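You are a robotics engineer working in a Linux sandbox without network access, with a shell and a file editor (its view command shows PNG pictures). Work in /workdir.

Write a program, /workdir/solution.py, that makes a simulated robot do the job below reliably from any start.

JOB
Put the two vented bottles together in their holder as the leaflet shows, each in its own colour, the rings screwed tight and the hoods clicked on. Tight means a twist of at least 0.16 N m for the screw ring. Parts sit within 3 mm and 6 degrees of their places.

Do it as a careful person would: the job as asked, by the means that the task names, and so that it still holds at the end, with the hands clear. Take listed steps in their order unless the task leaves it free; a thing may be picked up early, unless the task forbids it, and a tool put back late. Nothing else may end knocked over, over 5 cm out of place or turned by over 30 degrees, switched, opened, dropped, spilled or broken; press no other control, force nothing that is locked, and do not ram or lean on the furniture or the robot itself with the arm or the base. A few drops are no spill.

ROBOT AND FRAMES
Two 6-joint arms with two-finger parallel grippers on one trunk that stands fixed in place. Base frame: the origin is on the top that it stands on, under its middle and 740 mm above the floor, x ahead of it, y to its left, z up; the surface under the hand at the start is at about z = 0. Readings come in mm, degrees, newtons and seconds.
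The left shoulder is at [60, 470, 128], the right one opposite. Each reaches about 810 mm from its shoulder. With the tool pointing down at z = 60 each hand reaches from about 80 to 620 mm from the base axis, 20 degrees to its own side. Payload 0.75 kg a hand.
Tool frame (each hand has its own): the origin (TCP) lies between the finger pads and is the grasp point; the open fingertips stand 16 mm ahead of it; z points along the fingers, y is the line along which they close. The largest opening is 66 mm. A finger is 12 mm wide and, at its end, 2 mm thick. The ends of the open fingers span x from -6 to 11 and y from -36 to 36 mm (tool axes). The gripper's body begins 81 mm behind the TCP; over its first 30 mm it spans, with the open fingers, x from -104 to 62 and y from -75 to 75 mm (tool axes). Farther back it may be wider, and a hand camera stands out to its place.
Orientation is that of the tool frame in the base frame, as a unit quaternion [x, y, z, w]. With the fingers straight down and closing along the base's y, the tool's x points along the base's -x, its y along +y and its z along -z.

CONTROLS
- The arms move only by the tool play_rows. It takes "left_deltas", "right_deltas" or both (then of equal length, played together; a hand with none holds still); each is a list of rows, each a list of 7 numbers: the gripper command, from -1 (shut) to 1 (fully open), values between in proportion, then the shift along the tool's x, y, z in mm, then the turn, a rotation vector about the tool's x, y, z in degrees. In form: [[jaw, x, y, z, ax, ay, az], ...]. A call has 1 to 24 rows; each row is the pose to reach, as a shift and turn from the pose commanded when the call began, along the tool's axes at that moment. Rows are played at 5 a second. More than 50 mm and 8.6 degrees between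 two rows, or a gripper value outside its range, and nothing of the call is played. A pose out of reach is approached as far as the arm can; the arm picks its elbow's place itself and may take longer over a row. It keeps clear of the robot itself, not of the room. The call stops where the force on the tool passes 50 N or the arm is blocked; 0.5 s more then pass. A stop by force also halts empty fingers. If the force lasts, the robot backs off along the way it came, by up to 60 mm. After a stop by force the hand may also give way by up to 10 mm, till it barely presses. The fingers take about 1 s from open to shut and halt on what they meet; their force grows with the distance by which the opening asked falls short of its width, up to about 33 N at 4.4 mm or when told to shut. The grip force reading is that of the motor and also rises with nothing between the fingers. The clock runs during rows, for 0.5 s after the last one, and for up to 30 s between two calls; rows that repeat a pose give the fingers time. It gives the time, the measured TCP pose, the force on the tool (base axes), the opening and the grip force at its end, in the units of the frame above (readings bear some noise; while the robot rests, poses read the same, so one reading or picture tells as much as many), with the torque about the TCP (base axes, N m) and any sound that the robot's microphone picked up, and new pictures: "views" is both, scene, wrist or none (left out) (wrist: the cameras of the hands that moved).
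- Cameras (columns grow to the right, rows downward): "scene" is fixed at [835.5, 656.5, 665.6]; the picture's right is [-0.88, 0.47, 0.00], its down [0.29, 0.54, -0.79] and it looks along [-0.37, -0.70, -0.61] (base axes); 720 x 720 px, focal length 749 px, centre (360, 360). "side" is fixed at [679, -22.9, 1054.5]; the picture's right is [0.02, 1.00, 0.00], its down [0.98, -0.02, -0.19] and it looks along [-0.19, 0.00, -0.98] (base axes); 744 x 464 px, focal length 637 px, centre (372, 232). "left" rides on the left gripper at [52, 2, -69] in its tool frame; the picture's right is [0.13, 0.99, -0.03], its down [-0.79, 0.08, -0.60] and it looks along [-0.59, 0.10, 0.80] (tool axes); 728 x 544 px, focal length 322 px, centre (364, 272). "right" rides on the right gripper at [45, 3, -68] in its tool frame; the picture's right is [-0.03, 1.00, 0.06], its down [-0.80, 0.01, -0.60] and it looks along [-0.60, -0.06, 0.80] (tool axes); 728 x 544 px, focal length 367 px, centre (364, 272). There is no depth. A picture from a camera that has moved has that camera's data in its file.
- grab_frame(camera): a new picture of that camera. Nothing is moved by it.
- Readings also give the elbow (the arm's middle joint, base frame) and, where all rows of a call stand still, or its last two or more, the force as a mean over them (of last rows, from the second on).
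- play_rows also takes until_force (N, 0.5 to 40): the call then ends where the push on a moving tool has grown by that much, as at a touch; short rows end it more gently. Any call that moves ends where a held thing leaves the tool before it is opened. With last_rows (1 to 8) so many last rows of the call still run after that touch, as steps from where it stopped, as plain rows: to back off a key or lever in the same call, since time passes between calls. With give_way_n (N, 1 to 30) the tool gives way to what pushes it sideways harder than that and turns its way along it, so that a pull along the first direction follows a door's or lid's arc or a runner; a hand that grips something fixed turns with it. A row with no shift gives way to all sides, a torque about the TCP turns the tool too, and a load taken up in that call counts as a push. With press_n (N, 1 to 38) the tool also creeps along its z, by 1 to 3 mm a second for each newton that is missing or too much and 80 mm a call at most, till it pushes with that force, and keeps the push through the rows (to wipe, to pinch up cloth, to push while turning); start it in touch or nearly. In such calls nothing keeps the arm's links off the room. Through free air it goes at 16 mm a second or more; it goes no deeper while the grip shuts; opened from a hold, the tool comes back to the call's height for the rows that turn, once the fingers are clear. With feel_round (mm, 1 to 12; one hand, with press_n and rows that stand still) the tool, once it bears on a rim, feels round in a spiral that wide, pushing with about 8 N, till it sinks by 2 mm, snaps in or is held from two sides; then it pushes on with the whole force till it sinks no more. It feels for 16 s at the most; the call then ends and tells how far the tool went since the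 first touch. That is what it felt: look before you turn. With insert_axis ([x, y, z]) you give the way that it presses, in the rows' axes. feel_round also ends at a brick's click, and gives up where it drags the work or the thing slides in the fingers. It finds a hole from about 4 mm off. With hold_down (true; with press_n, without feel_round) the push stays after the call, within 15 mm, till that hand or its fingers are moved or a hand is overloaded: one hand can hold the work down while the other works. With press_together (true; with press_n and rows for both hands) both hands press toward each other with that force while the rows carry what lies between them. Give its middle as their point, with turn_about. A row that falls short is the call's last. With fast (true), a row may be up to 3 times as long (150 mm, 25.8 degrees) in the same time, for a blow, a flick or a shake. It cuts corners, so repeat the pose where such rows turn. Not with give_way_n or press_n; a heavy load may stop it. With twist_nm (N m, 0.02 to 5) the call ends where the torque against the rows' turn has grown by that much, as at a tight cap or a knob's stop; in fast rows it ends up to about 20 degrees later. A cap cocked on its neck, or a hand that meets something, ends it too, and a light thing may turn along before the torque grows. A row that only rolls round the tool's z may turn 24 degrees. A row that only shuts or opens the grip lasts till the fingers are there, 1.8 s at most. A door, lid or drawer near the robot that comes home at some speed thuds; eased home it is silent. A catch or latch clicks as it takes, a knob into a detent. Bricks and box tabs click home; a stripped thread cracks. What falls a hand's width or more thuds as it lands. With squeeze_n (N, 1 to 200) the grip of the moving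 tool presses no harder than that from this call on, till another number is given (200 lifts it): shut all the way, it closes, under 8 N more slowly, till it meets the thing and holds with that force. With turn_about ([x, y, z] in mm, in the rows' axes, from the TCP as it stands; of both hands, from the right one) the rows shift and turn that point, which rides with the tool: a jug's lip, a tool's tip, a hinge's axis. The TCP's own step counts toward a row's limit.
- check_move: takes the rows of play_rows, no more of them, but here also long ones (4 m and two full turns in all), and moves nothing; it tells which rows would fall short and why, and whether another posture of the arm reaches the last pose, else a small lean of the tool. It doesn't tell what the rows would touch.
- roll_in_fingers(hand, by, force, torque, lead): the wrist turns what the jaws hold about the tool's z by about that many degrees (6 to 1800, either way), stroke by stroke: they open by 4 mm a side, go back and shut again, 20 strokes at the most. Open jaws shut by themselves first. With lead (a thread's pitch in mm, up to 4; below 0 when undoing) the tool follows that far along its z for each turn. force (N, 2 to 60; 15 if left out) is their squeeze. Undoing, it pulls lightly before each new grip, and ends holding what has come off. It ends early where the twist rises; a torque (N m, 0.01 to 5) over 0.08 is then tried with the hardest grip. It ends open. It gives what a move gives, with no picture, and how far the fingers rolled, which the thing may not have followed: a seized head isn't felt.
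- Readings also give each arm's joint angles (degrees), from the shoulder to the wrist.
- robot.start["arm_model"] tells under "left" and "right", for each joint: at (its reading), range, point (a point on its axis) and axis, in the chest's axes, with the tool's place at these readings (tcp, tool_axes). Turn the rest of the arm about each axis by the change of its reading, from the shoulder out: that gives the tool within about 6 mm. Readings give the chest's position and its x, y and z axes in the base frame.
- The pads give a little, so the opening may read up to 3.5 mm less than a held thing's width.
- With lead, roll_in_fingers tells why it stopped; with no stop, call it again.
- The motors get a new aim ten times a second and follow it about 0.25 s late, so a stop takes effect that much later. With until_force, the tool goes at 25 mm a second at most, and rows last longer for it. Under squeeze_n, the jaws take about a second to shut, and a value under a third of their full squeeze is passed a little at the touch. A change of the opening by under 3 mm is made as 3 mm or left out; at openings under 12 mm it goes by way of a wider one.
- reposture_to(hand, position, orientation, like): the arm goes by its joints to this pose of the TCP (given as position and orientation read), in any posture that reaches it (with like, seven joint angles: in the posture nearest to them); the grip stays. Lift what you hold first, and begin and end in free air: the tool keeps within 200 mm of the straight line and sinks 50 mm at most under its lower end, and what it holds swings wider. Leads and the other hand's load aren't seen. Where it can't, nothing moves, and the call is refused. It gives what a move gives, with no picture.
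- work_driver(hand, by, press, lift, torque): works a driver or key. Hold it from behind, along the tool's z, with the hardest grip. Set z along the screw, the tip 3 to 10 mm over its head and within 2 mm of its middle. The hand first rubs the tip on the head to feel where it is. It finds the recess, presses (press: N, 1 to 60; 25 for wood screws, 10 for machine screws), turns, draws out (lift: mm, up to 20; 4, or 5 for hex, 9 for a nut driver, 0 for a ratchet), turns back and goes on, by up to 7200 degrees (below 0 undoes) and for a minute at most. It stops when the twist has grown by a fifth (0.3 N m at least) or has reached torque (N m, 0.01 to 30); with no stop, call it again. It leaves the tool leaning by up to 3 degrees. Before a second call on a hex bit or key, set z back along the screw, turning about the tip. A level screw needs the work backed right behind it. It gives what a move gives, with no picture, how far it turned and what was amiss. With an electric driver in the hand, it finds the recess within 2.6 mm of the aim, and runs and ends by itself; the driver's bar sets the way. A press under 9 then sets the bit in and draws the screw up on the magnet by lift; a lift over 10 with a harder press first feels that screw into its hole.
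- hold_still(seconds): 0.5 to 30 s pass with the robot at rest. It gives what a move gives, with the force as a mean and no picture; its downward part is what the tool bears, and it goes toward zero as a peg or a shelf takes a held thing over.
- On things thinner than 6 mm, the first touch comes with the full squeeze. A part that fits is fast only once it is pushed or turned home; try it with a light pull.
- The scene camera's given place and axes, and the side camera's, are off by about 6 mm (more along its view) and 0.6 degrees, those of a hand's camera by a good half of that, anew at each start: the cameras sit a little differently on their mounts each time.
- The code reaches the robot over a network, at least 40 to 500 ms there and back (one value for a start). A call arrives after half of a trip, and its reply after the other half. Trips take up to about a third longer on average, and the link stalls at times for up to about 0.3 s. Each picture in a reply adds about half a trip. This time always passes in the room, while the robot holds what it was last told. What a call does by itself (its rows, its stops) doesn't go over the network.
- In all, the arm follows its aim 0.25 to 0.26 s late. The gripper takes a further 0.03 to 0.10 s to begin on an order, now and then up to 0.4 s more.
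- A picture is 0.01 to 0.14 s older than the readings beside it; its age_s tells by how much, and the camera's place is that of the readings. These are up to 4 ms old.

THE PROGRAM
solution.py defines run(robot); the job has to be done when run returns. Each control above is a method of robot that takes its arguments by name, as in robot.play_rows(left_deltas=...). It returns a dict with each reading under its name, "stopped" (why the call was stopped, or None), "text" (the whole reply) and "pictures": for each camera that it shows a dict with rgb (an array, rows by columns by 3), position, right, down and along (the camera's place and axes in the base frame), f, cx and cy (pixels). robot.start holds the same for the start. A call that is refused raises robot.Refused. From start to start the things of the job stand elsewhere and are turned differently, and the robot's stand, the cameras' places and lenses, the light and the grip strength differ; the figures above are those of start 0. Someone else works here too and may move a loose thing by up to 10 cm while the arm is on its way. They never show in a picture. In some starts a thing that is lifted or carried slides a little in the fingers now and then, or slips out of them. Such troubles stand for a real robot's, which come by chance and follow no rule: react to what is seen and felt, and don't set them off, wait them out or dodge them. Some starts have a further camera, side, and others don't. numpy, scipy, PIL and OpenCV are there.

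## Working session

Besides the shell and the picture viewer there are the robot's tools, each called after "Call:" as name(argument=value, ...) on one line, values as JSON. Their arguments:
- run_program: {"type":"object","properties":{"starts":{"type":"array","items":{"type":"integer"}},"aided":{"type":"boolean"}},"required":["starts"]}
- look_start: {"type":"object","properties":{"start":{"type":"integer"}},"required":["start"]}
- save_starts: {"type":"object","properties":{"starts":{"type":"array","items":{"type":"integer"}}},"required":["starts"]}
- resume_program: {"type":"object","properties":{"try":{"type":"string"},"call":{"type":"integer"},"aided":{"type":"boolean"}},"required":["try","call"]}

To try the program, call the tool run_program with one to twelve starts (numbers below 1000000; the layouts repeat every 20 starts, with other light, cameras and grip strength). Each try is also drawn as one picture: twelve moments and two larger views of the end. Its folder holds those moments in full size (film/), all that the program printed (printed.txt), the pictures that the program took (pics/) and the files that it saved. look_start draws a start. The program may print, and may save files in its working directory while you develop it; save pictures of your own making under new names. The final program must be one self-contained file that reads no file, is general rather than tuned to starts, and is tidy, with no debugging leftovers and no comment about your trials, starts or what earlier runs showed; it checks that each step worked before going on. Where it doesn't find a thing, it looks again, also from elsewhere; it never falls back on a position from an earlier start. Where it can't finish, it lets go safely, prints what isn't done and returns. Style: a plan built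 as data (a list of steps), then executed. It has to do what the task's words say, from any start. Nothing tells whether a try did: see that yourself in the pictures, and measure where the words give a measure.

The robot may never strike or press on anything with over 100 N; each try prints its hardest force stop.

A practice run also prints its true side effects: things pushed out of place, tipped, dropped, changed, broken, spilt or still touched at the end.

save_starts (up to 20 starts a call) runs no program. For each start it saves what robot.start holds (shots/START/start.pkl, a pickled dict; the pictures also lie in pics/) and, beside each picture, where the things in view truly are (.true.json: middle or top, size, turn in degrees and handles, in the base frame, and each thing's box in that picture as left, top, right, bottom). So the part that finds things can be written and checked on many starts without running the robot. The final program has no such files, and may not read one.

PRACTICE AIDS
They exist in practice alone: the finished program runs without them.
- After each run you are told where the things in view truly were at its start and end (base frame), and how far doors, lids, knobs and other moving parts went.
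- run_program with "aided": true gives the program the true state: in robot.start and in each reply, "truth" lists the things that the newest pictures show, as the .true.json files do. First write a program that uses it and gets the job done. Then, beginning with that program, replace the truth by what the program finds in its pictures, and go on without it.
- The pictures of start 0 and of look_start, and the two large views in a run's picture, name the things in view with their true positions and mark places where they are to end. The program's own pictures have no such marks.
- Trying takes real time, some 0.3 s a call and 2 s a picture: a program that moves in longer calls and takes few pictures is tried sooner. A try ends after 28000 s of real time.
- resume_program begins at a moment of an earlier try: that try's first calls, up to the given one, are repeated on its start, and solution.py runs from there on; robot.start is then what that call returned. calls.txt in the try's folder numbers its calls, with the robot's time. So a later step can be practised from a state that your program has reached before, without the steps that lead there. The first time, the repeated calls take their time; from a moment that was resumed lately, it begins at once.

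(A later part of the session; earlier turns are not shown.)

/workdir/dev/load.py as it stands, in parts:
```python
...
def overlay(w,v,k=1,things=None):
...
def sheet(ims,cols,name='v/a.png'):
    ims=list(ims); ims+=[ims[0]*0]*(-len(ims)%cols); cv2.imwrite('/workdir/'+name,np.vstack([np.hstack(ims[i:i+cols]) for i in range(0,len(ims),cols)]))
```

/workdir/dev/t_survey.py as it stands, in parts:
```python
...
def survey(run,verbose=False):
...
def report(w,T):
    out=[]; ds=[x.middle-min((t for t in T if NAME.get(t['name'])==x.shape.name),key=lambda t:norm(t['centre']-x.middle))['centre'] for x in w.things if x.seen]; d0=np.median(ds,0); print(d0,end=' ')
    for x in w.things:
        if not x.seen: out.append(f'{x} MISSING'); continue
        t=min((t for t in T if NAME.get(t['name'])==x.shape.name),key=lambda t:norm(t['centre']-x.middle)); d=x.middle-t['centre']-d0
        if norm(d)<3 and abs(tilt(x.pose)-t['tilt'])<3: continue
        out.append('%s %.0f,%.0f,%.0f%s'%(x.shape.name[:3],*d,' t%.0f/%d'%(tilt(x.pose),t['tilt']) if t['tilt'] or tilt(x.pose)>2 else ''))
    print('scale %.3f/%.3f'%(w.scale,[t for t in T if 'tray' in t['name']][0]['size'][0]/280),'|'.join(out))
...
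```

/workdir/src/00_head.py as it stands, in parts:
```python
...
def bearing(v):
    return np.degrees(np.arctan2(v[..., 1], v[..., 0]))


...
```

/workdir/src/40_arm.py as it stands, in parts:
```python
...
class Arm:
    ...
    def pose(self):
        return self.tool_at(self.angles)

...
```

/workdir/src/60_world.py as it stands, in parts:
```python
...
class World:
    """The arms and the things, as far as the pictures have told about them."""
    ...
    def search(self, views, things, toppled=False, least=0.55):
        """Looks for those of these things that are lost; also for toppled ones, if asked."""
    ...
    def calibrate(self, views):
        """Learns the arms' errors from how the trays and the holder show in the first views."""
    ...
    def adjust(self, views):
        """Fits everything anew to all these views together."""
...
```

```bash
cd /workdir && cat src/60_world.py old/20_arm.py
```

```text
# ---------------------------------------------------------------- finding and following things

COLOURS = ("teal", "orange")
WIDE, NARROW = (20, 14, 9, 6, 4, 3), (5, 4, 3, 3)  # how many pixels off each round of a fit looks for edges


@dataclass
class Evidence:
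    """How much outline should show in some views, and how much was found; a whole one counts 1."""

    shown: float = 0.0
    found: float = 0.0

    def __add__(self, other):
        return Evidence(self.shown + other.shown, self.found + other.found)

    @property
    def support(self):
        return self.found / max(self.shown, 1e-6)


class World:
    """The arms and the things, as far as the pictures have told about them."""

    SCALE_SPREAD = (0.04,)

    def __init__(self, robot):
        self.belief = Belief()
        self.left, self.right = self.arms = [Arm(robot, side, self.belief) for side in ("left", "right")]
        self.table, self.scale_block = Table(self.belief), self.belief.add(self.SCALE_SPREAD)
        self.holder, self.leaflet = Thing(self, HOLDER, "pale"), Thing(self, LEAFLET, "pale")
        self.trays = [Thing(self, TRAY, "pale") for _ in COLOURS]
        self.parts = [Thing(self, shape, tint or colour) for colour in COLOURS for shape, tint
                      in ((BOTTLE, None), (VENT, "blue"), (TEAT, "latex"), (RING, None), (HOOD, None))]
        self.things = [*self.trays, self.holder, self.leaflet, *self.parts]
        self.covered = set()
        self.random = np.random.default_rng(0)

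    @property
    def scale(self):
        return 0.98 + self.belief.value[self.scale_block[0]]

    @property
    def in_sight(self):
        return [thing for thing in self.things if thing.seen and thing not in self.covered]

    def other(self, arm):
        return self.right if arm.side == "left" else self.left

    def floor(self, points):
        """The height above the table of what lies under points: nothing, a tray or its rim."""
        heights = np.zeros(len(points))
        for tray in self.trays:
            if tray.parent:
                local = apply(inv(tray.pose), points)[:, :2] / self.scale
                radius = norm(np.maximum(abs(local) - TRAY.pieces[0].stretch, 0), axis=1)
                heights += np.select([radius < 10, radius < 15], [TRAY_FLOOR, TRAY_RIM]) * self.scale
        return heights

    def lay(self, thing, at):
        """Notes that a thing rests on the table near a pose: upright, if it is on level ground."""
        middle = shift(thing.shape.middle * thing.scale)
        level = levelled(at @ middle) @ inv(middle)
        floor = self.floor(thing.points(level)[:len(CIRCLE)]) * thing.shape.round
        level[2, 3] = self.table.height + floor[0]
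        if not thing.shape.round:
            thing.attach(self.table, level, (30, 30, 0.1, 0.03, 0.03, 10))
        elif tilt(at) < 12 and np.ptp(floor) < 0.5 and abs(level[2, 3] - at[2, 3]) < 7:
            thing.attach(self.table, level, (30, 30, 0.5, 0.3, 0.3, 0.3))
        else:
            thing.attach(self.table, at, (30, 30, 5, 8, 8, 8))

    def fit(self, views, things, reaches, fingers=False):
        """Moves the unknowns until the outlines of things lie on the edges in the views."""
        for reach in reaches:
            rows, evidence = [np.zeros((0, len(self.belief.value) + 1))], dict.fromkeys(things, Evidence())
            for view in views:
                view.aim()
                poses = {thing: thing.pose for thing in self.in_sight}
                silhouettes = [s for thing, at in poses.items() for s in view.silhouettes(thing, at)]
                free, camera = view.free(), view.arm.camera_twists()
                if fingers:
                    rows.append(self.equations(view, view.fingertips(), view.arm.twists() - camera, reach)[0])
                for thing in things:
                    for outline, count in view.outlines(thing, poses[thing], silhouettes).values():
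                        outline = outline.only(view.shows(view.project(outline.points)[0], free))
                        if len(outline.points) < 8:
                            continue
                        origin = poses[thing][:3, 3] if thing.shape.scales else None
                        equations, support = self.equations(view, outline, thing.twists() - camera, reach, origin)
                        rows.append(equations)
                        if outline.tint == thing.tint and norm(outline.points - view.camera[:3, 3], axis=1).mean() < SIGHT:
                            shown = len(outline.points) / count
                            evidence[thing] += Evidence(shown, shown * support)
            rows = np.concatenate(rows)
            information = rows[:, :-1].T @ rows[:, :-1]
            self.belief.improve(information, rows[:, :-1].T @ rows[:, -1])
        for view in views:
            view.aim()
        return information, evidence

    def equations(self, view, outline, twists, reach, origin=None):
        """Weighted rows (slopes, then miss) for an outline, and the share of it that has an edge."""
        wrenches = view.wrenches(outline)
        doubt = np.sqrt(((wrenches @ (twists @ self.belief.covariance @ twists.T)) * wrenches).sum(1).max())
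        reach = int(min(reach, 4 + 3 * doubt))
        miss, quality = view.measure(outline, reach)
        noise = np.hypot(max(0.7, reach / 4), 0.4 * norm(wrenches[:, :3], axis=1))
        support = np.mean(quality * ramp(abs(miss) / noise, 2.2, 1.2))
        weight = quality / (1 + (miss / noise / 1.5) ** 2) ** 2 * ramp(support, 0.1, 0.4)
        weight *= {"clear": 0.15, "pale": 0.5}.get(outline.tint, 1.0)
        slopes = wrenches @ twists
        if origin is not None:
            slopes[:, self.scale_block[0]] = (wrenches[:, :3] * (outline.points - origin)).sum(1) / self.scale
        return np.c_[slopes, miss] * (np.sqrt(weight) / noise)[:, None], support

    def register(self, view):
        """Tries out values of the unknowns until the known things are roughly where a view shows them."""
        view.aim()
        silhouettes = [s for thing in self.in_sight for s in view.silhouettes(thing, thing.pose)]
        free, camera = view.free(), view.arm.camera_twists()
        lines = [(outline.only(slice(None, None, 3)), thing.twists() - camera) for thing in self.in_sight
                 for outline, _ in view.outlines(thing, thing.pose, silhouettes).values()
                 if outline.tint == thing.tint and len(outline.points) > 8]
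        best = np.zeros(len(self.belief.value))
        for spread in (1.3, 0.7, 0.35, 0.15) if lines else ():
            trials = self.random.multivariate_normal(best, self.belief.covariance * spread ** 2, 1500, check_valid="ignore")
            merit = 0
            for outline, twists in lines:
                moves = trials @ twists.T
                found, shown = view.match(outline, apply(pose(rot(np.degrees(moves[:, 3:])), moves[:, :3]), outline.points), 6, free)
                merit += (found - 0.2 * shown) * len(outline.points)
            best = trials[np.argsort(-merit)[:3]].mean(0)
        self.belief.value = self.belief.value + best

    def balance(self, views):
        """Learns each camera's white from the holder and the leaflet."""
        whites = {arm.side: [np.ones((1, 3))] for arm in self.arms}
        for view in views:
            white = [s for thing in (self.holder, self.leaflet) if thing.seen for s in view.silhouettes(thing, thing.pose)]
            usable = ~view.free(white) & view.free() & (view.tint("pale") > 0.5) & (view.raw.max(2) < 250)
            whites[view.arm.side].append(view.raw[usable] + 1.0)
        for arm in self.arms:
            arm.white[:] = np.median(unit(np.concatenate(whites[arm.side])), 0) * 3 ** 0.5
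        for view in views:
            view.develop()

    def candidates(self, views, thing, rests):
        """The poses on the table at which a thing's outline fits the views best."""
        shape = thing.shape
        slack, step = (2, 3.0) if shape.round else (6, 8.0)
        offsets = grid(*[np.arange(-10, 10) * step] * 2, [0])
        cells = grid(np.arange(90, 800, 20 * step), np.arange(-800, 801, 20 * step), [self.table.height])
        cells[:, 2] += self.floor(cells).clip(0, TRAY_FLOOR) * shape.round
        frees = [view.free([s for other in self.in_sight for s in view.silhouettes(other, other.pose)
                            if not s.backdrop or other is self.leaflet or not shape.round]) for view in views]
        worth = [view.busy(cells + shape.middle, shape.extent + 14 * step, thing.tint, slack, free)
                 for view, free in zip(views, frees)]
        found = []
        for (cell, *worthy), attitude in itertools.product(zip(cells, *worth), shape.attitudes(rests)):
            at = pose(attitude[:3, :3], cell + attitude[:3, 3] * thing.scale)
            tally = np.zeros((2, len(offsets)))
            for view, free in itertools.compress(zip(views, frees), worthy):
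                outline, count = view.outlines(thing, at, view.silhouettes(thing, at)).get(thing.tint, (None, 0))
                if count > 8:
                    outline = outline.only(slice(None, None, max(1, count // 40)))
                    tally += view.match(outline, outline.points + offsets[:, None], slack, free)
            merit = tally[0] / (tally[1] + 0.25 * len(views) ** 0.5)
            found.append((merit.max(), at, offsets[merit.argmax()]))
        kept = []
        for merit, at, offset in sorted(found, key=lambda entry: -entry[0]):
            if merit < 0.15 or len(kept) == 4:
                break
            if all(norm(thing.points(at) + offset - thing.points(rival), axis=1).mean() > 20 for rival in kept):
                kept.append(shift(offset) @ at)
        return kept

    def trial(self, views, thing, at):
        """Fits a thing near a pose. Tells how well, and where from the first camera, but notes nothing."""
        saved, state, shape = copy.deepcopy(vars(self.belief)), dict(vars(thing)), thing.shape
        lean = 0.1 if not shape.round else 3 if tilt(at) < 1 else 8
        thing.attach(self.table, at, (15, 15, 3 if shape.round else 0.1, lean, lean, 10))
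        evidence = self.fit(views, [thing], NARROW if shape.round else WIDE[1:])[1][thing]
        filling = np.concatenate([[1], *(view.filling(thing) for view in views)]).mean()
        merit = evidence.support * ramp(evidence.shown / len(views) ** 0.5, 0.2, 0.55) * ramp(filling, 0.2, 0.7)
        seen_as = inv(views[0].arm.camera) @ thing.pose
        vars(self.belief).update(saved)
        vars(thing).update(state)
        for view in views:
            view.aim()
        return merit, seen_as

    def search(self, views, things, toppled=False, least=0.55):
        """Looks for those of these things that are lost; also for toppled ones, if asked."""
        finds = []
        for thing in {(thing.shape, thing.tint): thing for thing in things if not thing.seen}.values():
            rests = thing.shape.rests if toppled else (0,)
            finds += [(*self.trial(views, thing, at), thing) for at in self.candidates(views, thing, rests)]
        for merit, seen_as, like in sorted(finds, key=lambda entry: -entry[0]):
            at = views[0].camera @ seen_as
            lost = [thing for thing in things if not thing.seen and (thing.shape, thing.tint) == (like.shape, like.tint)]
            if merit > least and lost and not self.occupied(like, at):
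                self.lay(lost[0], at)
                self.belief.accept(self.fit(views, lost[:1], NARROW if like.shape.round else WIDE)[0])

    def occupied(self, thing, at):
        middle = apply(at, thing.shape.middle * thing.scale)
        return any(norm((other.middle - middle)[:2]) < (25 if thing.shape.round else 120)
                   for other in self.in_sight if other.shape.round == thing.shape.round)

    def look(self, *arms):
        """Takes a picture with each arm, and brings the model up to date. Returns the views."""
        views = [View(arm, self.other(arm)) for arm in arms]
        self.update(views, WIDE)
        return views

    def update(self, views, reaches, fingers=False):
        """Fits the known things to views. Those that should show there but do not are lost."""
        information, self.evidence = self.fit(views, self.in_sight, reaches, fingers)
        self.belief.accept(information)
        for thing, evidence in self.evidence.items():
            if thing.parent is self.table and evidence.shown > 0.45 and evidence.support < 0.3:
                thing.seen = False

    def calibrate(self, views):
        """Learns the arms' errors from how the trays and the holder show in the first views."""
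        waiting = list(views)
        for least, view in itertools.product((0.72, 0.55), views):
            if view in waiting:
                self.register(view)
                information, evidence = self.fit([view], self.in_sight, WIDE, fingers=True)
                evidence = sum(evidence.values(), Evidence())
                if evidence.shown > 0.5 and evidence.support > 0.55:
                    self.belief.accept(information)
                    waiting.remove(view)
                else:
                    self.belief.value = self.belief.mean.copy()
                    self.belief.accept(self.fit([view], [], (30, *WIDE), fingers=True)[0])
            view.aim()
            self.search([view], [self.holder, self.trays[view.arm.side == "right"]], least=least)

    def adjust(self, views):
        """Fits everything anew to all these views together."""
        for view in views:
            self.belief.forget(view.arm.wobble, Arm.WOBBLE)
        for arm in self.arms:
            self.belief.forget(arm.block, Arm.SPREAD)
        self.belief.forget(self.table.block, Table.SPREAD)
        self.belief.forget(self.scale_block, self.SCALE_SPREAD)
        for thing in self.in_sight:
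            self.lay(thing, thing.pose)
        self.update(views, (8, *NARROW), fingers=True)

    def discover(self, views):
        """Finds the arms' errors and all the things from the first views."""
        self.calibrate(views)
        self.adjust(views)
        self.search(views, [self.holder, self.leaflet])
        self.search(views, self.trays)
        self.balance(views)
        self.search(views, self.parts, least=0.7)
        self.search(views, self.parts, toppled=True)
        self.adjust(views)



# ---------------------------------------------------------------- arms

OPEN = 66.0
TIP = 16.0
DOWN = np.diag([-1.0, 1.0, -1.0])


class Trouble(Exception):
    """A step did not work out."""


def pointing(toward, lean=0.0, roll=0.0):
    """Tool axes with the fingers leaning from straight down toward a heading."""
    return rot(Z * toward) @ rot(-Y * lean) @ DOWN @ rot(Z * roll)


def between(a, b, part):
    return nudged(a, gap(a, b) * part)


def eased(count):
    return (1 - np.cos(np.linspace(0, np.pi, count + 1)[1:])) / 2


class Arm:
    """One arm. It speaks of true poses, and makes up for its joints' offsets, sag and friction."""

    # Spread of the unknown errors: joint offsets, the pose of the foot, the pose of the camera.
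    ERROR_SPREAD = np.array([1.2, 1, 1, 3, 2, 2.5, 4, 4, 4, 0.3, 0.3, 0.3, 4, 4, 4, 0.3, 0.3, 0.3])
    STIFFNESS = np.radians([43, 265, 227, 78, 37, 10.4])  # N m for each degree

    def __init__(self, robot, side):
        self.robot, self.side = robot, side
        self.chain = Chain(robot.start["arm_model"][side], np.array(robot.start["chest position"]))
        self.errors = np.zeros(18)
        self.trim = np.zeros((2, 6))
        self.opening = OPEN
        self.held = self.in_hand = None
        self.note(robot.start)
        self.aim = self.angles - self.band(self.angles).mean(0)

    def note(self, reply):
        self.reply = reply
        self.read = pose(Rotation.from_quat(self.reading("orientation")).as_matrix(),
                         self.reading("position"))
        told, solved = self.chain.from_reading(self.reading("joint angles")), self.chain.solve(self.read)
        self.angles = solved if solved is not None and abs(solved - told).max() < 1.5 else told

    def reading(self, name):
        return self.reply[f"{self.side}_{name}"]

    def foot(self, errors):
        return shift(errors[6:9]) @ turn(errors[9:12], self.chain.shoulder)

    def tool_at(self, angles, errors=None):
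        errors = self.errors if errors is None else errors
        return self.foot(errors) @ self.chain.tool(angles + errors[:6])

    @property
    def tool(self):
        return self.tool_at(self.angles)

    def angles_for(self, tool):
        """The joint angles for a true tool pose, or None unless they are well inside their ranges."""
        angles = self.chain.solve(inv(self.foot(self.errors)) @ tool)
        if angles is None:
            return None
        angles -= self.errors[:6]
        low = np.maximum(self.chain.low + 4, [-150, -150, 16, -120, 10, -180])
        high = np.minimum(self.chain.high - 4, [150, 20, 150, 120, 120, 180])
        return angles if (angles > low).all() and (angles < high).all() else None

    def bearing(self, point):
        offset = point[:2] - self.chain.shoulder[:2]
        return float(np.degrees(np.arctan2(offset[1], offset[0])))

    def band(self, angles):
        """Where the joints come to rest against their aim, after rising (row 0) or falling (row 1)."""
        upper, fore = np.cos(np.radians([angles[1], angles[1] + angles[2]]))
        load = upper + fore
        return self.trim + [[-0.28, 0.54 * load - 0.45, 0.15 * fore, -0.2, -0.1, -0.2],
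                            [0.25, 1.3 * load - 0.15, 1.15 * fore, 0.15, 0.3, 0.2]]

    def jump(self, angles):
        """Goes by the joints, which also tells anew what the motors aim at."""
        target = self.chain.tool(angles)
        self.note(self.robot.reposture_to(
            hand=self.side, position=target[:3, 3].tolist(), like=self.chain.to_reading(angles),
            orientation=Rotation.from_matrix(target[:3, :3]).as_quat().tolist()))
        self.aim = angles

    def play(self, aims, **options):
        """Plays one row for each set of joint aims. Tells why they were cut short, if they were."""
        for first in range(0, len(aims), 24):
            chunk, origin = aims[first:first + 24], inv(self.chain.tool(self.aim))
            steps = [origin @ self.chain.tool(aim) for aim in chunk]
            rows = [[2 * self.opening / OPEN - 1, *s[:3, 3].tolist(), *rotvec(s).tolist()] for s in steps]
            self.note(self.robot.play_rows(**{f"{self.side}_deltas": rows}, **options))
            self.aim = chunk[-1]
            if self.reply["stopped"] or "out of reach" in self.reply["text"]:
                return self.reply["stopped"] or "out of reach"
        return None

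    def follow(self, path, rest=1, **options):
        """Brings the joints along a list of angles, aiming past each by what friction holds back."""
        start = reached = self.angles
        lead, way, aims = self.aim - start, np.zeros(6, int), []
        for angles in path:
            moving = abs(angles - reached) > [0.04, 0.04, 0.06, 0.15, 0.12, 0.3]
            way = np.where(moving, angles < reached, way)
            reached = np.where(moving, angles, reached)
            lead = np.where(moving, -self.band(angles)[way, range(6)], lead)
            aims.append(reached + lead)
        cut = self.play(aims + aims[-1:] * rest, **options)
        return cut, way, abs(reached - start) > 0

    def line(self, target, step=25.0, start=None):
        """Joint angles along the straight way to a pose, or None where it leaves the reach."""
        start = self.tool if start is None else start
        way = gap(start, target)
        count = int(np.ceil(1.57 * max(norm(way[:3]) / step, norm(way[3:]) / 6.0, 0.1)))
        path = [self.angles_for(nudged(start, way * part)) for part in eased(count)]
        return None if any(angles is None for angles in path) else path

    def move(self, target, step=25.0, free=True, **options):
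        """Goes straight to a pose. In free air, what is left over teaches the friction band."""
        path = self.line(target, step)
        if path is None:
            raise Trouble("a pose is out of reach")
        cut, way, moved = self.follow(path, **options)
        if free and not cut:
            miss = np.clip(self.angles - path[-1], -0.5, 0.5)
            self.trim[way, range(6)] = np.clip(self.trim[way, range(6)] + 0.6 * miss * moved, -0.8, 0.8)
        return cut

    def settle(self, target, within=0.6, tries=6):
        """Goes to a pose in free air, and corrects until the readings agree with it."""
        for _ in range(tries):
            self.move(target)
            if norm(gap(self.tool, target) * [1, 1, 0.6, 0.7, 0.7, 0.2]) < within:
                break

    def pushing(self, angles, force):
        """The joint aims with which the tool, held up at these angles, exerts a force."""
        frames = self.chain.frames(angles)
        pivots = [self.chain.shoulder] + [frame[:3, 3] for frame in frames[:-1]]
        torques = np.array([np.cross(frames[-1][:3, 3] - pivot, force) @ frame[:3, :3] @ axis / 1000
                            for frame, pivot, axis in zip(frames, pivots, Chain.AXES)])
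        return angles + torques / self.STIFFNESS - self.band(angles).mean(0)

    def grip(self, opening, **options):
        self.opening = float(np.clip(opening, 0, OPEN))
        self.play([self.aim], **options)
        return self.reading("width")
```

```bash
cd /workdir && cat dev/harness.py dev/load.py dev/t_survey.py dev/all.sh dev/e8.py dev/ed.py dev/show.py build.sh tr.py
```

```text
import time,pickle,os,re,traceback
np.set_printoptions(precision=1,suppress=True,linewidth=200,floatmode='fixed')
ST=int(re.search(r'start(\d+)',os.getcwd()).group(1)); LOGF=open('my.txt','w')
def say(*a): print(*a,file=LOGF,flush=True)
class Spy:
    def __init__(s,robot): s.r=robot; s.start=dict(robot.start); s.start.setdefault('arm_model',None); s.start['arm_model']=s.start['arm_model'] or pickle.load(open(f'/workdir/shots/{ST%20}/start.pkl','rb'))['arm_model']; s.t0=time.time(); s.Refused=robot.Refused; s.log=[('start',{},robot.start)]
    def __getattr__(s,name):
        def f(**k):
            r=getattr(s.r,name)(**k); s.log.append((name,k,r)); r['wall']=time.time()-s.t0
            ex=[l for l in r['text'].split('\n') if not l.startswith(('left_','right_','chest','t:','left joints','right joints','taken'))]
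            if ex or r['stopped']: say('   #',len(s.log)-1,name,ex,r['stopped'])
            return r
        return f
def run(robot):
    spy=Spy(robot)
    try: experiment(spy)
    except Exception: say(traceback.format_exc())
    pickle.dump(spy.log,open('log.pkl','wb'))
def arms_for(robot):
    CAL=pickle.load(open('/workdir/dev/cal.pkl','rb')); A={}
    for side in('left','right'): A[side]=Arm(robot,side); A[side].errors=CAL[ST,side]
    return A
def near(things,name,p): return min((t for t in things if t['name'].endswith(name)),key=lambda t:norm(np.array(t['centre'])[:2]-p[:2]))
def tell(robot,label,names,p,cam='side'):
    tr=robot.grab_frame(camera=cam)['truth']
    say(len(robot.log)-1,label,*['%s %s y%d t%d;'%(n,np.array(t['centre']).astype(int),t['yaw'],t['tilt']) for n in names if any(u['name'].endswith(n) for u in tr) for t in [near(tr,n,p)]])
    return tr
def now(robot,names,p):
    tr=robot.log[-1][2]['truth']
    return ' '.join('%s %s y%d t%d;'%(n,np.array(t['centre']).astype(int),t['yaw'],t['tilt']) for n in names if any(u['name'].endswith(n) for u in tr) for t in [near(tr,n,p)])
import glob,pickle,sys,time,os
os.environ['OPENBLAS_NUM_THREADS']='1'
for f in sorted(glob.glob('/workdir/src/*.py')): exec(compile(open(f).read(),f,'exec'))
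np.set_printoptions(precision=1,suppress=True,linewidth=220,floatmode='fixed')
NAME={'vented bottle':'bottle','vent tube':'vent','latex teat':'teat','screw ring':'ring','bottle hood':'hood','twin bottle holder':'holder','bottle parts tray':'tray','leaflet':'leaflet'}
def overlay(w,v,k=1,things=None):
    v.aim(); im=cv2.resize(np.ascontiguousarray(v.rgb.clip(0,255).astype(np.uint8)[...,::-1]),None,fx=k,fy=k,interpolation=cv2.INTER_CUBIC if k>1 else cv2.INTER_AREA)
    S=[s for t in w.in_sight for s in v.silhouettes(t,t.pose)]; free=v.free()
    cs,_=cv2.findContours(cv2.resize(free.astype(np.uint8),None,fx=k,fy=k),cv2.RETR_LIST,cv2.CHAIN_APPROX_SIMPLE); cv2.drawContours(im,cs,-1,(255,0,255),1)
    for o in [o for t in things or w.in_sight for o,_ in v.outlines(t,t.pose,S).values()]+[v.fingertips()]:
        if len(o.points)<2: continue
        m,q=v.measure(o,3)
        for p,a,b in zip(v.project(o.points)[0],m,q):
            if v.shows(p,free) or o.tint=="dark": cv2.circle(im,((p+.5)*k-.5).round().astype(int).tolist(),0 if k<.7 else 1,(0,255,0) if abs(a)<1.3 and b>.5 else (0,0,255),-1)
    return im
def sheet(ims,cols,name='v/a.png'):
    ims=list(ims); ims+=[ims[0]*0]*(-len(ims)%cols); cv2.imwrite('/workdir/'+name,np.vstack([np.hstack(ims[i:i+cols]) for i in range(0,len(ims),cols)]))
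from load import *
def survey(run,verbose=False):
    log=pickle.load(open(run+'/log.pkl','rb'))
    class R:
        start=log[0][2]
        def grab_frame(s,camera): return log[s.i][2]
    r=R(); w=World(r); views=[]; T=list({(t['name'],tuple(t['centre'])):t for e in log[4:] for t in e[2].get('truth',[])}.values()); tr=w.trial; w.M=[]
    def trial(vs,x,at):
        m,sa=tr(vs,x,at); p=apply(vs[0].camera@sa,x.shape.middle*x.scale); d=min(norm(t['centre']-p) for t in T if NAME.get(t['name'])==x.shape.name)
        if m>.4 or x.shape is LEAFLET: w.M.append('%s%s%d@%d'%('' if d<45 else '!',x.shape.name[:3],100*m,vs[0].i if len(vs)==1 else 99))
        return m,sa
    w.trial=trial
    for a,base in((w.left,4),(w.right,18)):
        w.other(a).note(log[base-1][2])
        for k in (6,1,0,2,3,4,5):
            r.i=base+2*k; a.note(log[r.i-1][2]); t=time.time(); before={x for x in w.things if x.seen}
            views.append(View(a,w.other(a))); views[-1].i=r.i
    w.discover(views)
    return w,views,list({(t['name'],tuple(t['centre'])):t for e in log[4:] for t in e[2].get('truth',[])}.values())
def report(w,T):
    out=[]; ds=[x.middle-min((t for t in T if NAME.get(t['name'])==x.shape.name),key=lambda t:norm(t['centre']-x.middle))['centre'] for x in w.things if x.seen]; d0=np.median(ds,0); print(d0,end=' ')
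    for x in w.things:
        if not x.seen: out.append(f'{x} MISSING'); continue
        t=min((t for t in T if NAME.get(t['name'])==x.shape.name),key=lambda t:norm(t['centre']-x.middle)); d=x.middle-t['centre']-d0
        if norm(d)<3 and abs(tilt(x.pose)-t['tilt'])<3: continue
        out.append('%s %.0f,%.0f,%.0f%s'%(x.shape.name[:3],*d,' t%.0f/%d'%(tilt(x.pose),t['tilt']) if t['tilt'] or tilt(x.pose)>2 else ''))
    print('scale %.3f/%.3f'%(w.scale,[t for t in T if 'tray' in t['name']][0]['size'][0]/280),'|'.join(out))
if __name__=='__main__':
    for s in sys.argv[1:]:
        t=time.time(); w,views,T=survey(f'runs/011_start{s}',len(sys.argv)==2); print(s,'%.0fs'%(time.time()-t),end=' '); report(w,T); print('   ',*w.M)
        if len(sys.argv)==2: sheet([overlay(w,v,.55) for v in views],5)
(python3 dev/t_survey.py 10 1 5 7 11 > v/o1.txt 2>&1 &  python3 dev/t_survey.py 13 14 17 18 19 > v/o2.txt 2>&1; wait); cat v/o1.txt v/o2.txt
STATIONS=[(350,310,290,0,-10,0),(400,290,260,0,0,-40),(440,200,260,0,0,-85),(520,170,250,-33,25,-135),(600,300,250,-17,35,-165),(500,400,220,90,15,-115),(400,330,250,0,0,-85)]
def jgo(a,q,**k):
    q0=a.angles; w=gap(a.chain.tool(q0),a.chain.tool(q)); n=int(1.57*max(norm(w[:3])/35,abs(q-q0).sum()/9,norm(w[3:])/6))+2
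    return a.follow([q0+(q-q0)*t for t in eased(n)],**k)
def experiment(robot):
    A=arms_for(robot) if ST in(0,5,10) else {s:Arm(robot,s) for s in('left','right')}
    def Q(a,st):
        g=1 if a.side=='left' else -1; x,y,z,t,l,f=st
        return a.chain.solve(pose(pointing(t*g,l,(t-f)*g),[x,y*g,z]))
    for a in A.values(): a.jump(Q(a,STATIONS[0]))
    for a in A.values():
        for st in STATIONS:
            jgo(a,Q(a,st)); robot.grab_frame(camera=a.side); say(a.angles)
    if ST!=10: return
    a,b=A['right'],A['left']
    P=lambda r:a.angles_for(pose(pointing(45,45,r),[500,-30,130]))
    jgo(a,P(0)); jgo(b,b.angles_for(pose(pointing(-40,25,90),[545,60,225])))
    for r in range(-150,151,30):
        jgo(a,P(r)); robot.grab_frame(camera='left')
    jgo(a,P(0))
    for w in (45,25): a.grip(w); robot.grab_frame(camera='left'); robot.grab_frame(camera='right')
import re
def sub(f,a,b,n=1):
    p=f'/workdir/src/{f}.py' if '/' not in f else f; s=open(p).read(); assert s.count(a)>=1,(f,a); assert n!=1 or s.count(a)==1,(f,a,'many'); open(p,'w').write(s.replace(a,b))
def func(f,name,new):
    "replace a whole def (method or function) by new text"
    p=f'/workdir/src/{f}.py' if '/' not in f else f; s=open(p).read(); ms=list(re.finditer(r'^( *)def %s\(.*?(?=\n\n+(?: {0,4}(?:def |class |@|# ---)|[A-Z_]+.* = )|\n*\Z)'%name,s,re.S|re.M)); assert len(ms)==1,(f,name,len(ms)); m=ms[0]
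    open(p,'w').write(s[:m.start()]+new.strip('\n')+s[m.end():] if new.strip() else s[:m.start()].rstrip('\n')+s[m.end():])
import sys,pickle,cv2,numpy as np,glob
# show.py run cols scale x0,y0,x1,y1 idx...
run=glob.glob(f'runs/{sys.argv[1]}')[0]; log=pickle.load(open(run+'/log.pkl','rb')); cols=int(sys.argv[2]); sc=float(sys.argv[3]); x0,y0,x1,y1=map(int,sys.argv[4].split(','))
ims=[]
for a in sys.argv[5:]:
    i,_,c=a.partition(':'); P=log[int(i)][-1]['pictures']; p=P[c] if c else list(P.values())[0]
    im=np.zeros((y1-y0,x1-x0,3),np.uint8); cr=p['rgb'][y0:y1,x0:x1,::-1]; im[:cr.shape[0],:cr.shape[1]]=cr
    im=cv2.resize(im,None,fx=sc,fy=sc,interpolation=cv2.INTER_CUBIC if sc>1 else cv2.INTER_AREA); cv2.putText(im,a,(3,16),0,.55,(0,255,255),2); ims.append(im)
ims+=[ims[0]*0]*(-len(ims)%cols)
cv2.imwrite('v/a.png',np.vstack([np.hstack(ims[i:i+cols]) for i in range(0,len(ims),cols)]))
#!/bin/bash
cd /workdir
if [ -z "$1" ]; then cat src/*.py > solution.py; else cat src/*.py dev/harness.py dev/$1.py > solution.py; fi
python3 -m py_compile solution.py
import json,glob,pickle
def truth(s):
    T={}
    for f in sorted(glob.glob(f'shots/{s}/pics/*.true.json')):
        for t in json.load(open(f))['things']:
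            T[(t['name'],tuple(t['centre']))]=t
    return sorted(T.values(),key=lambda t:(t['name'],t['centre'][1]))
def start(s): return pickle.load(open(f'shots/{s}/start.pkl','rb'))
```

View /workdir/start0/pics/000_scene.png

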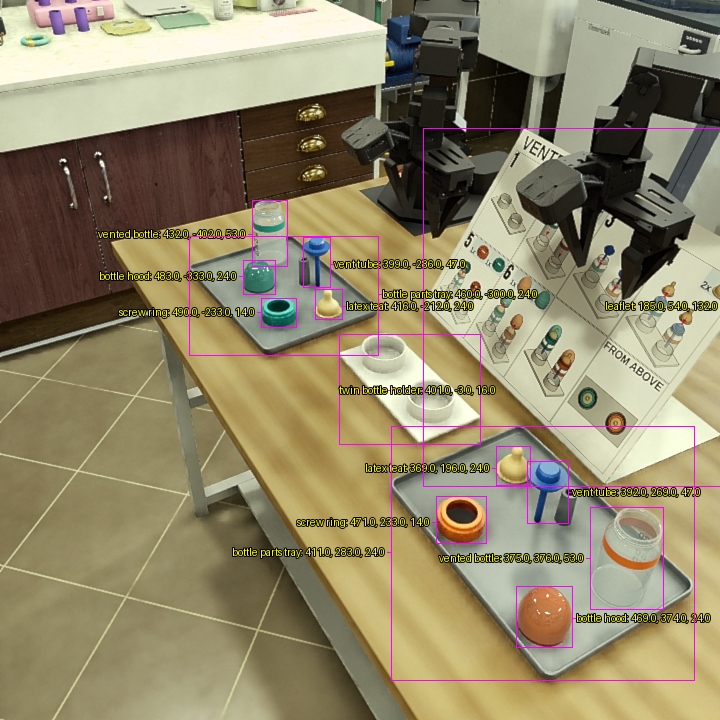

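```bash
cd /workdir && python3 dev/t_survey.py 5
```

```text
5 66s [6.3 2.8 6.8] scale 0.946/0.957 teal bottle MISSING
    !hol45@16 tra86@16 !tra59@16 hol97@6 hol96@6 tra81@30 !tra76@30 lea74@99 !lea54@99 lea14@99 !lea49@99 bot41@99 ven97@99 tea93@99 tea96@99 rin94@99 hoo76@99 bot95@99 rin96@99 hoo88@99 bot41@99 ven76@99
```

View /workdir/v/a.png

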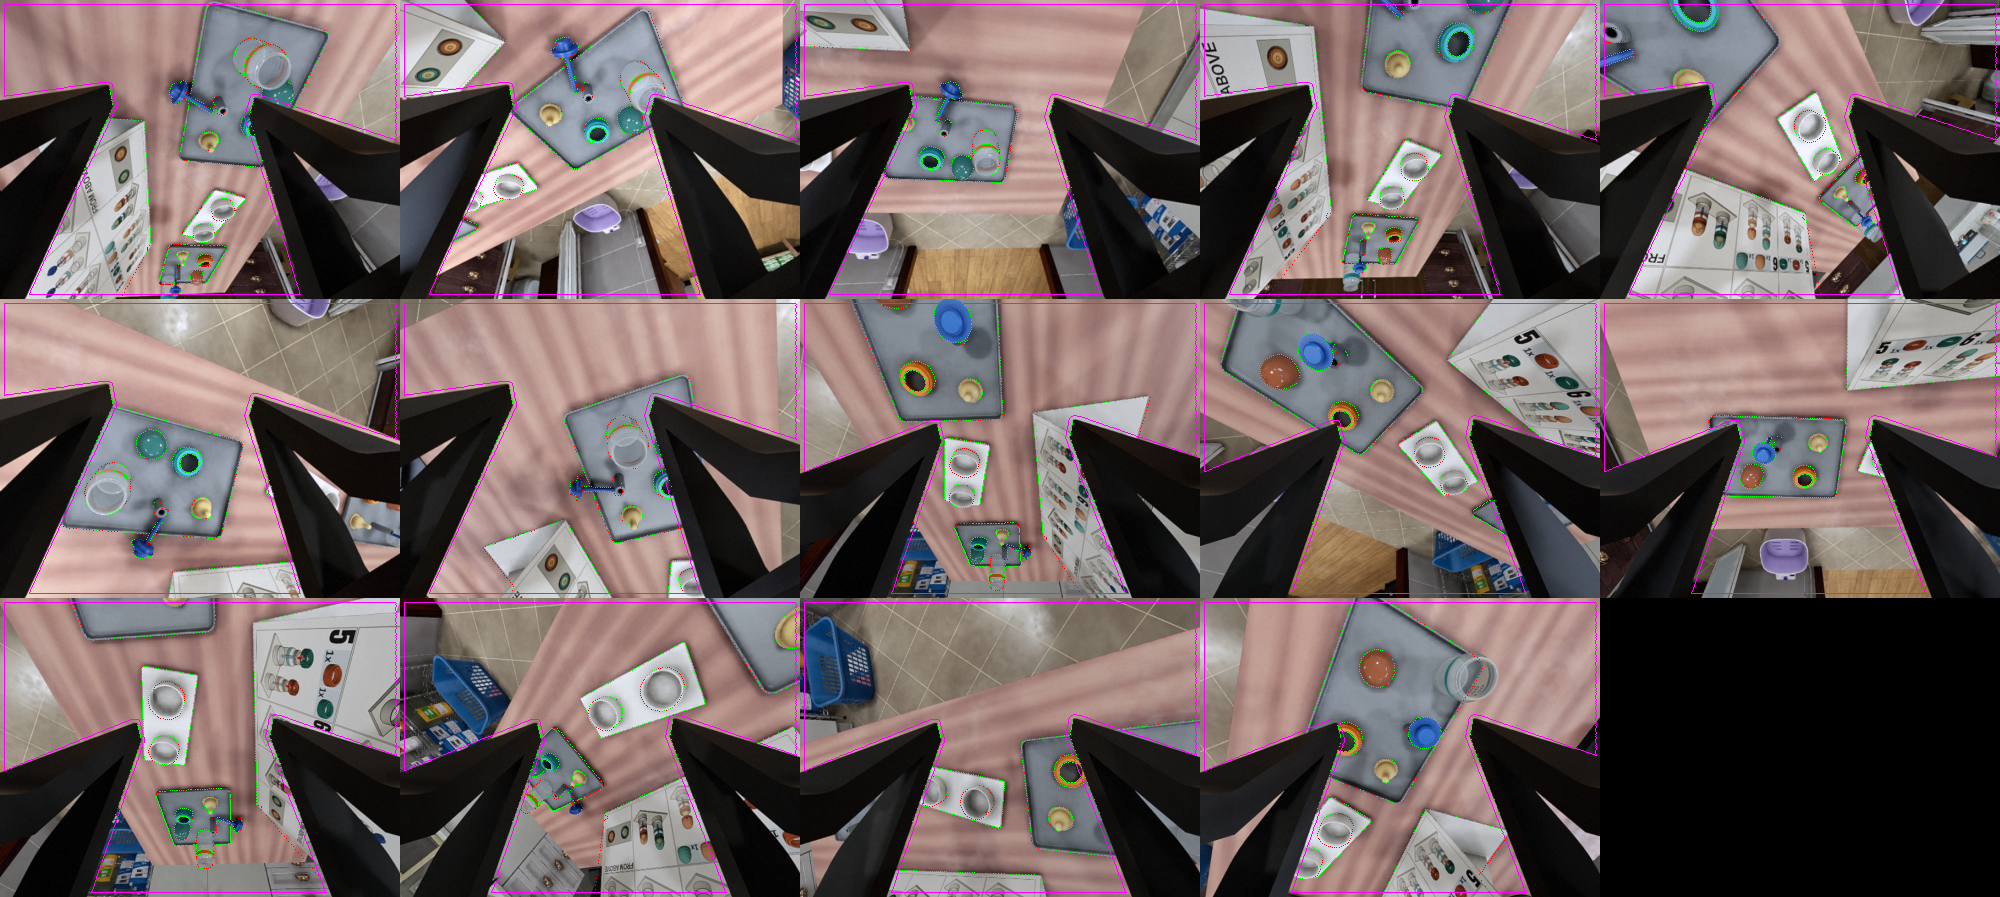

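```bash
cd /workdir
sed -i "s|100\*m,vs\[0\].i if len(vs)==1 else 99))|100*m,vs[0].i if len(vs)==1 else 99)+('' if d<45 else '(%d,%d)'%tuple(p[:2])))|" dev/t_survey.py; (python3 dev/t_survey.py 1 7 > v/o1.txt 2>&1 & python3 dev/t_survey.py 13 > v/o2.txt 2>&1; wait); cat v/o1.txt v/o2.txt; cat dev/e2.py dev/e4.py dev/e5.py dev/e6.py
```

```text
1 118s [ 0.2 -8.9  1.4] scale 0.930/0.932 tra 5,2,-0|hol -174,159,0|leaflet MISSING|tea 5,2,1|rin 5,1,-0|orange bottle MISSING|ven 5,2,-0|hoo 6,-0,-0
    !tra61@16(345,320) !tra43@16(176,133) !hol42@6(233,-60) !hol49@6(222,65) !tra67@6(351,311) !hol72@4(212,153) !hol64@4(221,34) !hol44@4(404,319) tra91@4 tra81@30 !tra73@30(165,-82) !tra52@30(491,-377) !tra47@30(500,-414) lea52@99 lea3@99 !lea17@99(321,59) !lea44@99(159,76) bot79@99 ven96@99 ven81@99 tea91@99 tea91@99 rin95@99 !rin43@99(517,-386) hoo79@99 rin91@99 !rin55@99(491,289) hoo68@99 !bot46@99(484,286) hoo64@99 hoo56@99 hoo57@99 hoo52@99
7 64s [-10.4  -0.9   2.7] scale 0.941/0.946 leaflet MISSING|teal bottle MISSING
    !hol42@16(378,189) tra91@16 !hol45@6(462,176) hol99@8 !hol51@8(454,187) tra72@30 lea50@99 lea44@99 lea30@99 !lea24@99(172,-247) bot55@99 ven96@99 tea85@99 tea93@99 rin93@99 !rin40@99(431,265) hoo80@99 bot98@99 rin92@99 hoo87@99 bot50@99 ven70@99
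13 96s [ 4.4 -3.2  2.3] scale 1.005/1.004 tra -229,215,1|hol -165,102,0|leaflet MISSING|ven -1,-1,-4|hoo -1,-1,-4|bot -1,-1,-3
    !hol70@16(301,65) !hol45@16(592,284) tra89@16 !tra60@16(252,30) !hol85@6(300,52) !hol42@6(501,193) hol41@6 tra80@30 !tra82@30(209,-96) !lea16@99(418,66) !lea22@99(452,-397) !lea9@99(395,-148) lea75@99 bot98@99 ven87@99 tea87@99 tea97@99 rin92@99 !rin48@99(477,-388) !hoo57@99(501,-262) hoo88@99 bot89@99 rin92@99 hoo64@99 ven81@99 hoo79@99 hoo64@99
import pickle
def run(robot):
    rng=np.random.default_rng(1); out=[]
    side='right'; ch=Chain(robot.start['arm_model'][side],np.array(robot.start['chest position']))
    D=np.diag([-1.,1,-1])
    def aim(y,t): return rot(Z*y)@rot(-Y*t)@D
    cmd=pose(aim(20,10),[380,-330,280])
    r=robot.reposture_to(hand=side,position=cmd[:3,3].tolist(),orientation=Rotation.from_matrix(cmd[:3,:3]).as_quat().tolist())
    q=ch.solve(cmd); out.append((q,r))
    def go(q1,n=None,rest=2):
        nonlocal q,cmd
        n=n or int(max(1,np.ceil(abs(q1-q).max()/3.5)))
        rows=[]
        for i in range(1,n+1):
            d=inv(cmd)@ch.tool(q+(q1-q)*i/n); rows.append([1,*d[:3,3].tolist(),*rotvec(d).tolist()])
        r=robot.play_rows(right_deltas=rows+[rows[-1]]*rest); q=q1; cmd=ch.tool(q); r.pop('truth',0); out.append((q,r))
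        if 'reach' in r['text']: print('reach')
    for p,y,t in [([380,-330,250],20,10),([560,-300,200],20,20),([660,-400,200],5,35),([300,-470,200],0,0)]:
        q0=ch.solve(pose(aim(y,t),p)); go((q+q0)/2); go(q0)
        for i in range(12): go(q0+rng.normal(size=6)*(2 if i<6 else .7))
        for d in (-2,-1.8,-1.6,-1.4,-1.2,-1,-.8,-.6,-.4,-.2,0,.1,.2,.3,.3): go(q0+d*np.array([1,1,-1,1,1,1]))
        r=robot.hold_still(seconds=5); out.append((q,r))
    pickle.dump((robot.start['arm_model'],out),open('log.pkl','wb'))
def experiment(robot):
    A=arms_for(robot); a=A['right']; tr=robot.grab_frame(camera='side')['truth']; z0=.2
    well=np.array([404.5,-59,z0]); name='ring'; tipz=3; N=['ring','vented bottle','holder']
    a.jump(a.angles_for(pose(pointing(30,5),[470,-240,190])))
    for k in range(2):
        p=np.array([*near(tr,name,np.array([450,-330]))['centre'][:2],z0+3.5])
        G=pose(pointing(a.bearing(p),0),p+Z*(tipz+TIP))
        a.move(pose(G[:3,:3],[*p[:2],130])); a.settle(shift(Z*45)@G,1,2); tr=robot.hold_still(seconds=1)['truth']
        if norm(near(tr,name,p)['centre'][:2]-p[:2])<2: break
        a.move(shift(Z*110)@G); tr=robot.hold_still(seconds=1)['truth']
    a.move(shift(Z*15)@G,8); a.settle(G,1,3)
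    w=a.grip(0,squeeze_n=25); say('width',w,a.reading('grasp_force'),gap(G,a.tool))
    a.move(pose(G[:3,:3],[*p[:2],180])); tr2=tell(robot,'lifted',[name],p,'right'); ih=apply(inv(a.tool),near(tr2,name,p)['centre']); say('in hand',ih)
    P=pose(pointing(a.bearing(well),0),well+Z*105)@shift(-ih)
    a.move(shift(Z*60)@P); a.settle(shift(Z*45)@P,1,3); a.settle(shift(Z*30)@P,.6,3); tell(robot,'hover',N,well,'right')
    for dz in (20,14,10,6,3,0,-3):
        a.move(shift(Z*dz)@P,6,free=dz>16); say('  dz',dz,gap(P,a.tool),np.array(a.reading('wrist_force')),now(robot,N,well))
        if a.tool[2,3]-P[2,3]>dz+4: break
    tell(robot,'down',N,well,'left')
    for stroke in range(4):
        for i in range(10):
            if a.aim[5]>130: break
            cut=a.play([a.aim+np.eye(6)[5]*d for d in (8,16,24,32,40,40)]); say(len(robot.log)-1,'roll',a.aim[5].round(1),'lag',(a.aim[5]-a.angles[5]).round(1),'z',a.tool[2,3].round(1),a.reading('ft_torque'),now(robot,N,well))
            h=near(robot.log[-1][2]['truth'],'holder',well)
            if cut or abs(h['yaw']-93)>5 or a.aim[5]-a.angles[5]>4: tell(robot,'end',N,well,'left'); return
        hold=a.tool; a.move(hold,free=False); a.grip(OPEN); a.move(hold@turn(Z*-140)); a.settle(hold@turn(Z*-200),.8,3); a.grip(0); a.move(shift(-Z*5)@a.tool,free=False)
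def experiment(robot):
    A=arms_for(robot); a=A['right']; a.opening=0; tr=robot.grab_frame(camera='right')['truth']; z0=.2
    well=np.array([405,-59,z0]); N=['ring','vented bottle','holder']; ih=np.array([0,0,7.5]); E6=np.eye(6)[5]
    P=pose(pointing(a.bearing(well),0,0),well+Z*105)@shift(-ih)
    a.jump(a.angles_for(shift(Z*55)@P)); a.play([a.aim-E6*20*i for i in range(1,9)])
    P=P@turn(Z*-160); a.settle(shift(Z*30)@P,.6,3)
    a.move(shift(Z*18)@P,6); a.move(shift(Z*8)@P,6,free=False)
    for stroke in range(5):
        F=[12,15,20,28,35][stroke]
        q=a.angles_for(shift(Z*(a.tool[2,3]-P[2,3]))@P); t=a.pushing(q,-Z*F); a.play([a.aim+(t-a.aim)*k for k in(.3,.6,1,1,1)])
        say('press',F,a.reading('mean force'),gap(P,a.tool),now(robot,N,well))
        for i in range(5):
            cut=a.play([a.aim+E6*d for d in (16,32,48,64)]); say(len(robot.log)-1,'roll',a.aim[5].round(1),'lag',(a.aim[5]-a.angles[5]).round(1),gap(P,a.tool)[:3],a.reading('ft_torque')[2],now(robot,N,well))
        q=a.angles_for(shift(Z*(a.tool[2,3]-P[2,3]))@P@turn(Z*320)); t=a.pushing(q,-Z*0); a.play([a.aim+(t-a.aim)*k for k in(.3,.6,1,1)])
        a.grip(OPEN); say('open',gap(P,a.tool)[:3],now(robot,N,well)); a.play([a.aim-E6*20*i for i in range(1,17)])
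        c=near(robot.log[-1][2]['truth'],'ring',well)['centre']; P=pose(P[:3,:3],[c[0],c[1],P[2,3]])
        a.settle(shift(Z*(c[2]-105))@P,1,2)
        if stroke<4: a.grip(0,squeeze_n=200)
    tell(robot,'end',N,well,'left')
def experiment(robot):
    A=arms_for(robot); a=A['right']; a.note(robot.play_rows(right_deltas=[[1,0,0,-d,0,0,0] for d in (15,30,45,60)])); tr=robot.grab_frame(camera='scene')['truth']+robot.grab_frame(camera='right')['truth']; z0=.2
    well=np.array([404.5,-59,z0]); name='hood'; tipz=4; N=['hood','ring','vented bottle','holder']
    a.jump(a.angles_for(pose(pointing(20,0),[470,-330,190])))
    for k in range(2):
        p=np.array([*near(tr,name,np.array([450,-330]))['centre'][:2],z0+3.5])
        G=pose(pointing(a.bearing(p),0),p+Z*(tipz+TIP))
        a.move(pose(G[:3,:3],[*p[:2],130]),views='wrist'); a.settle(shift(Z*45)@G,1,2); tr=robot.hold_still(seconds=1)['truth']
        if norm(near(tr,name,p)['centre'][:2]-p[:2])<2: break
        a.move(shift(Z*110)@G); tr=robot.hold_still(seconds=1)['truth']
    a.move(shift(Z*15)@G,8); a.settle(G,1,3)
    w=a.grip(0,squeeze_n=15); say('width',w,a.reading('grasp_force'),gap(G,a.tool))
    a.move(pose(G[:3,:3],[*p[:2],185])); tr2=tell(robot,'lifted',[name],p,'right'); ih=apply(inv(a.tool),near(tr2,name,p)['centre']); say('in hand',ih)
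    P=pose(pointing(a.bearing(well),0),well+Z*135)@shift(-ih)
    a.move(shift(Z*48)@P); a.settle(shift(Z*42)@P,1,3); a.settle(shift(Z*20)@P,.6,3); tell(robot,'hover',N,well,'right'); tell(robot,'hover',N,well,'left')
    for dz in (10,5,0):
        a.move(shift(Z*dz)@P,6,free=dz>8); say('  dz',dz,gap(P,a.tool),np.array(a.reading('wrist_force')),now(robot,N,well))
    for F in (6,10,14,18,22,26,30,35,0):
        q=a.angles_for(shift(Z*(a.tool[2,3]-P[2,3]))@P); t=a.pushing(q,-Z*F); a.play([a.aim+(t-a.aim)*k for k in(.3,.6,1,1,1)])
        say('press',F,a.reading('mean force'),a.reading('width'),gap(P,a.tool),now(robot,N,well))
    a.grip(OPEN); a.move(shift(Z*50)@P,10); tell(robot,'end',N,well,'right'); tell(robot,'end',N,well,'left')
```

```bash
cd /workdir && cat > dev/t_leaf.py <<'E'
from t_survey import *
def disc(self,views):
    self.calibrate(views); self.adjust(views); self.search(views,[self.leaflet],least=.3); self.adjust(views)
World.discover=disc
w,views,T=survey(f'runs/011_start{sys.argv[1]}'); report(w,T); print(*w.M); print([t for t in T if t['name']=='leaflet'], w.leaflet.pose[:3,3], bearing(w.leaflet.pose[:3,0]))
sheet([overlay(w,views[i],.8,[w.leaflet]) for i in (0,3,4,7,10,11)],3)
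E
python3 dev/t_leaf.py 7
```

```text
[-8.8 -0.3  7.9] scale 0.931/0.946 teal bottle MISSING|blue vent MISSING|latex teat MISSING|teal ring MISSING|teal hood MISSING|orange bottle MISSING|blue vent MISSING|latex teat MISSING|orange ring MISSING|orange hood MISSING
!hol42@16(378,189) tra91@16 !hol45@6(462,176) hol99@8 !hol51@8(454,187) tra72@30 lea50@99 lea44@99 lea30@99 !lea24@99(172,-247)
[{'name': 'leaflet', 'centre': [184.0, -120.0, 128.0], 'size': [420.0, 193.0, 265.0], 'yaw': 90.0, 'tilt': 0, 'foot_top_z': [-4.0, 261.0]}] [ 175.3 -121.6    4.2] 90.07019239135816
```

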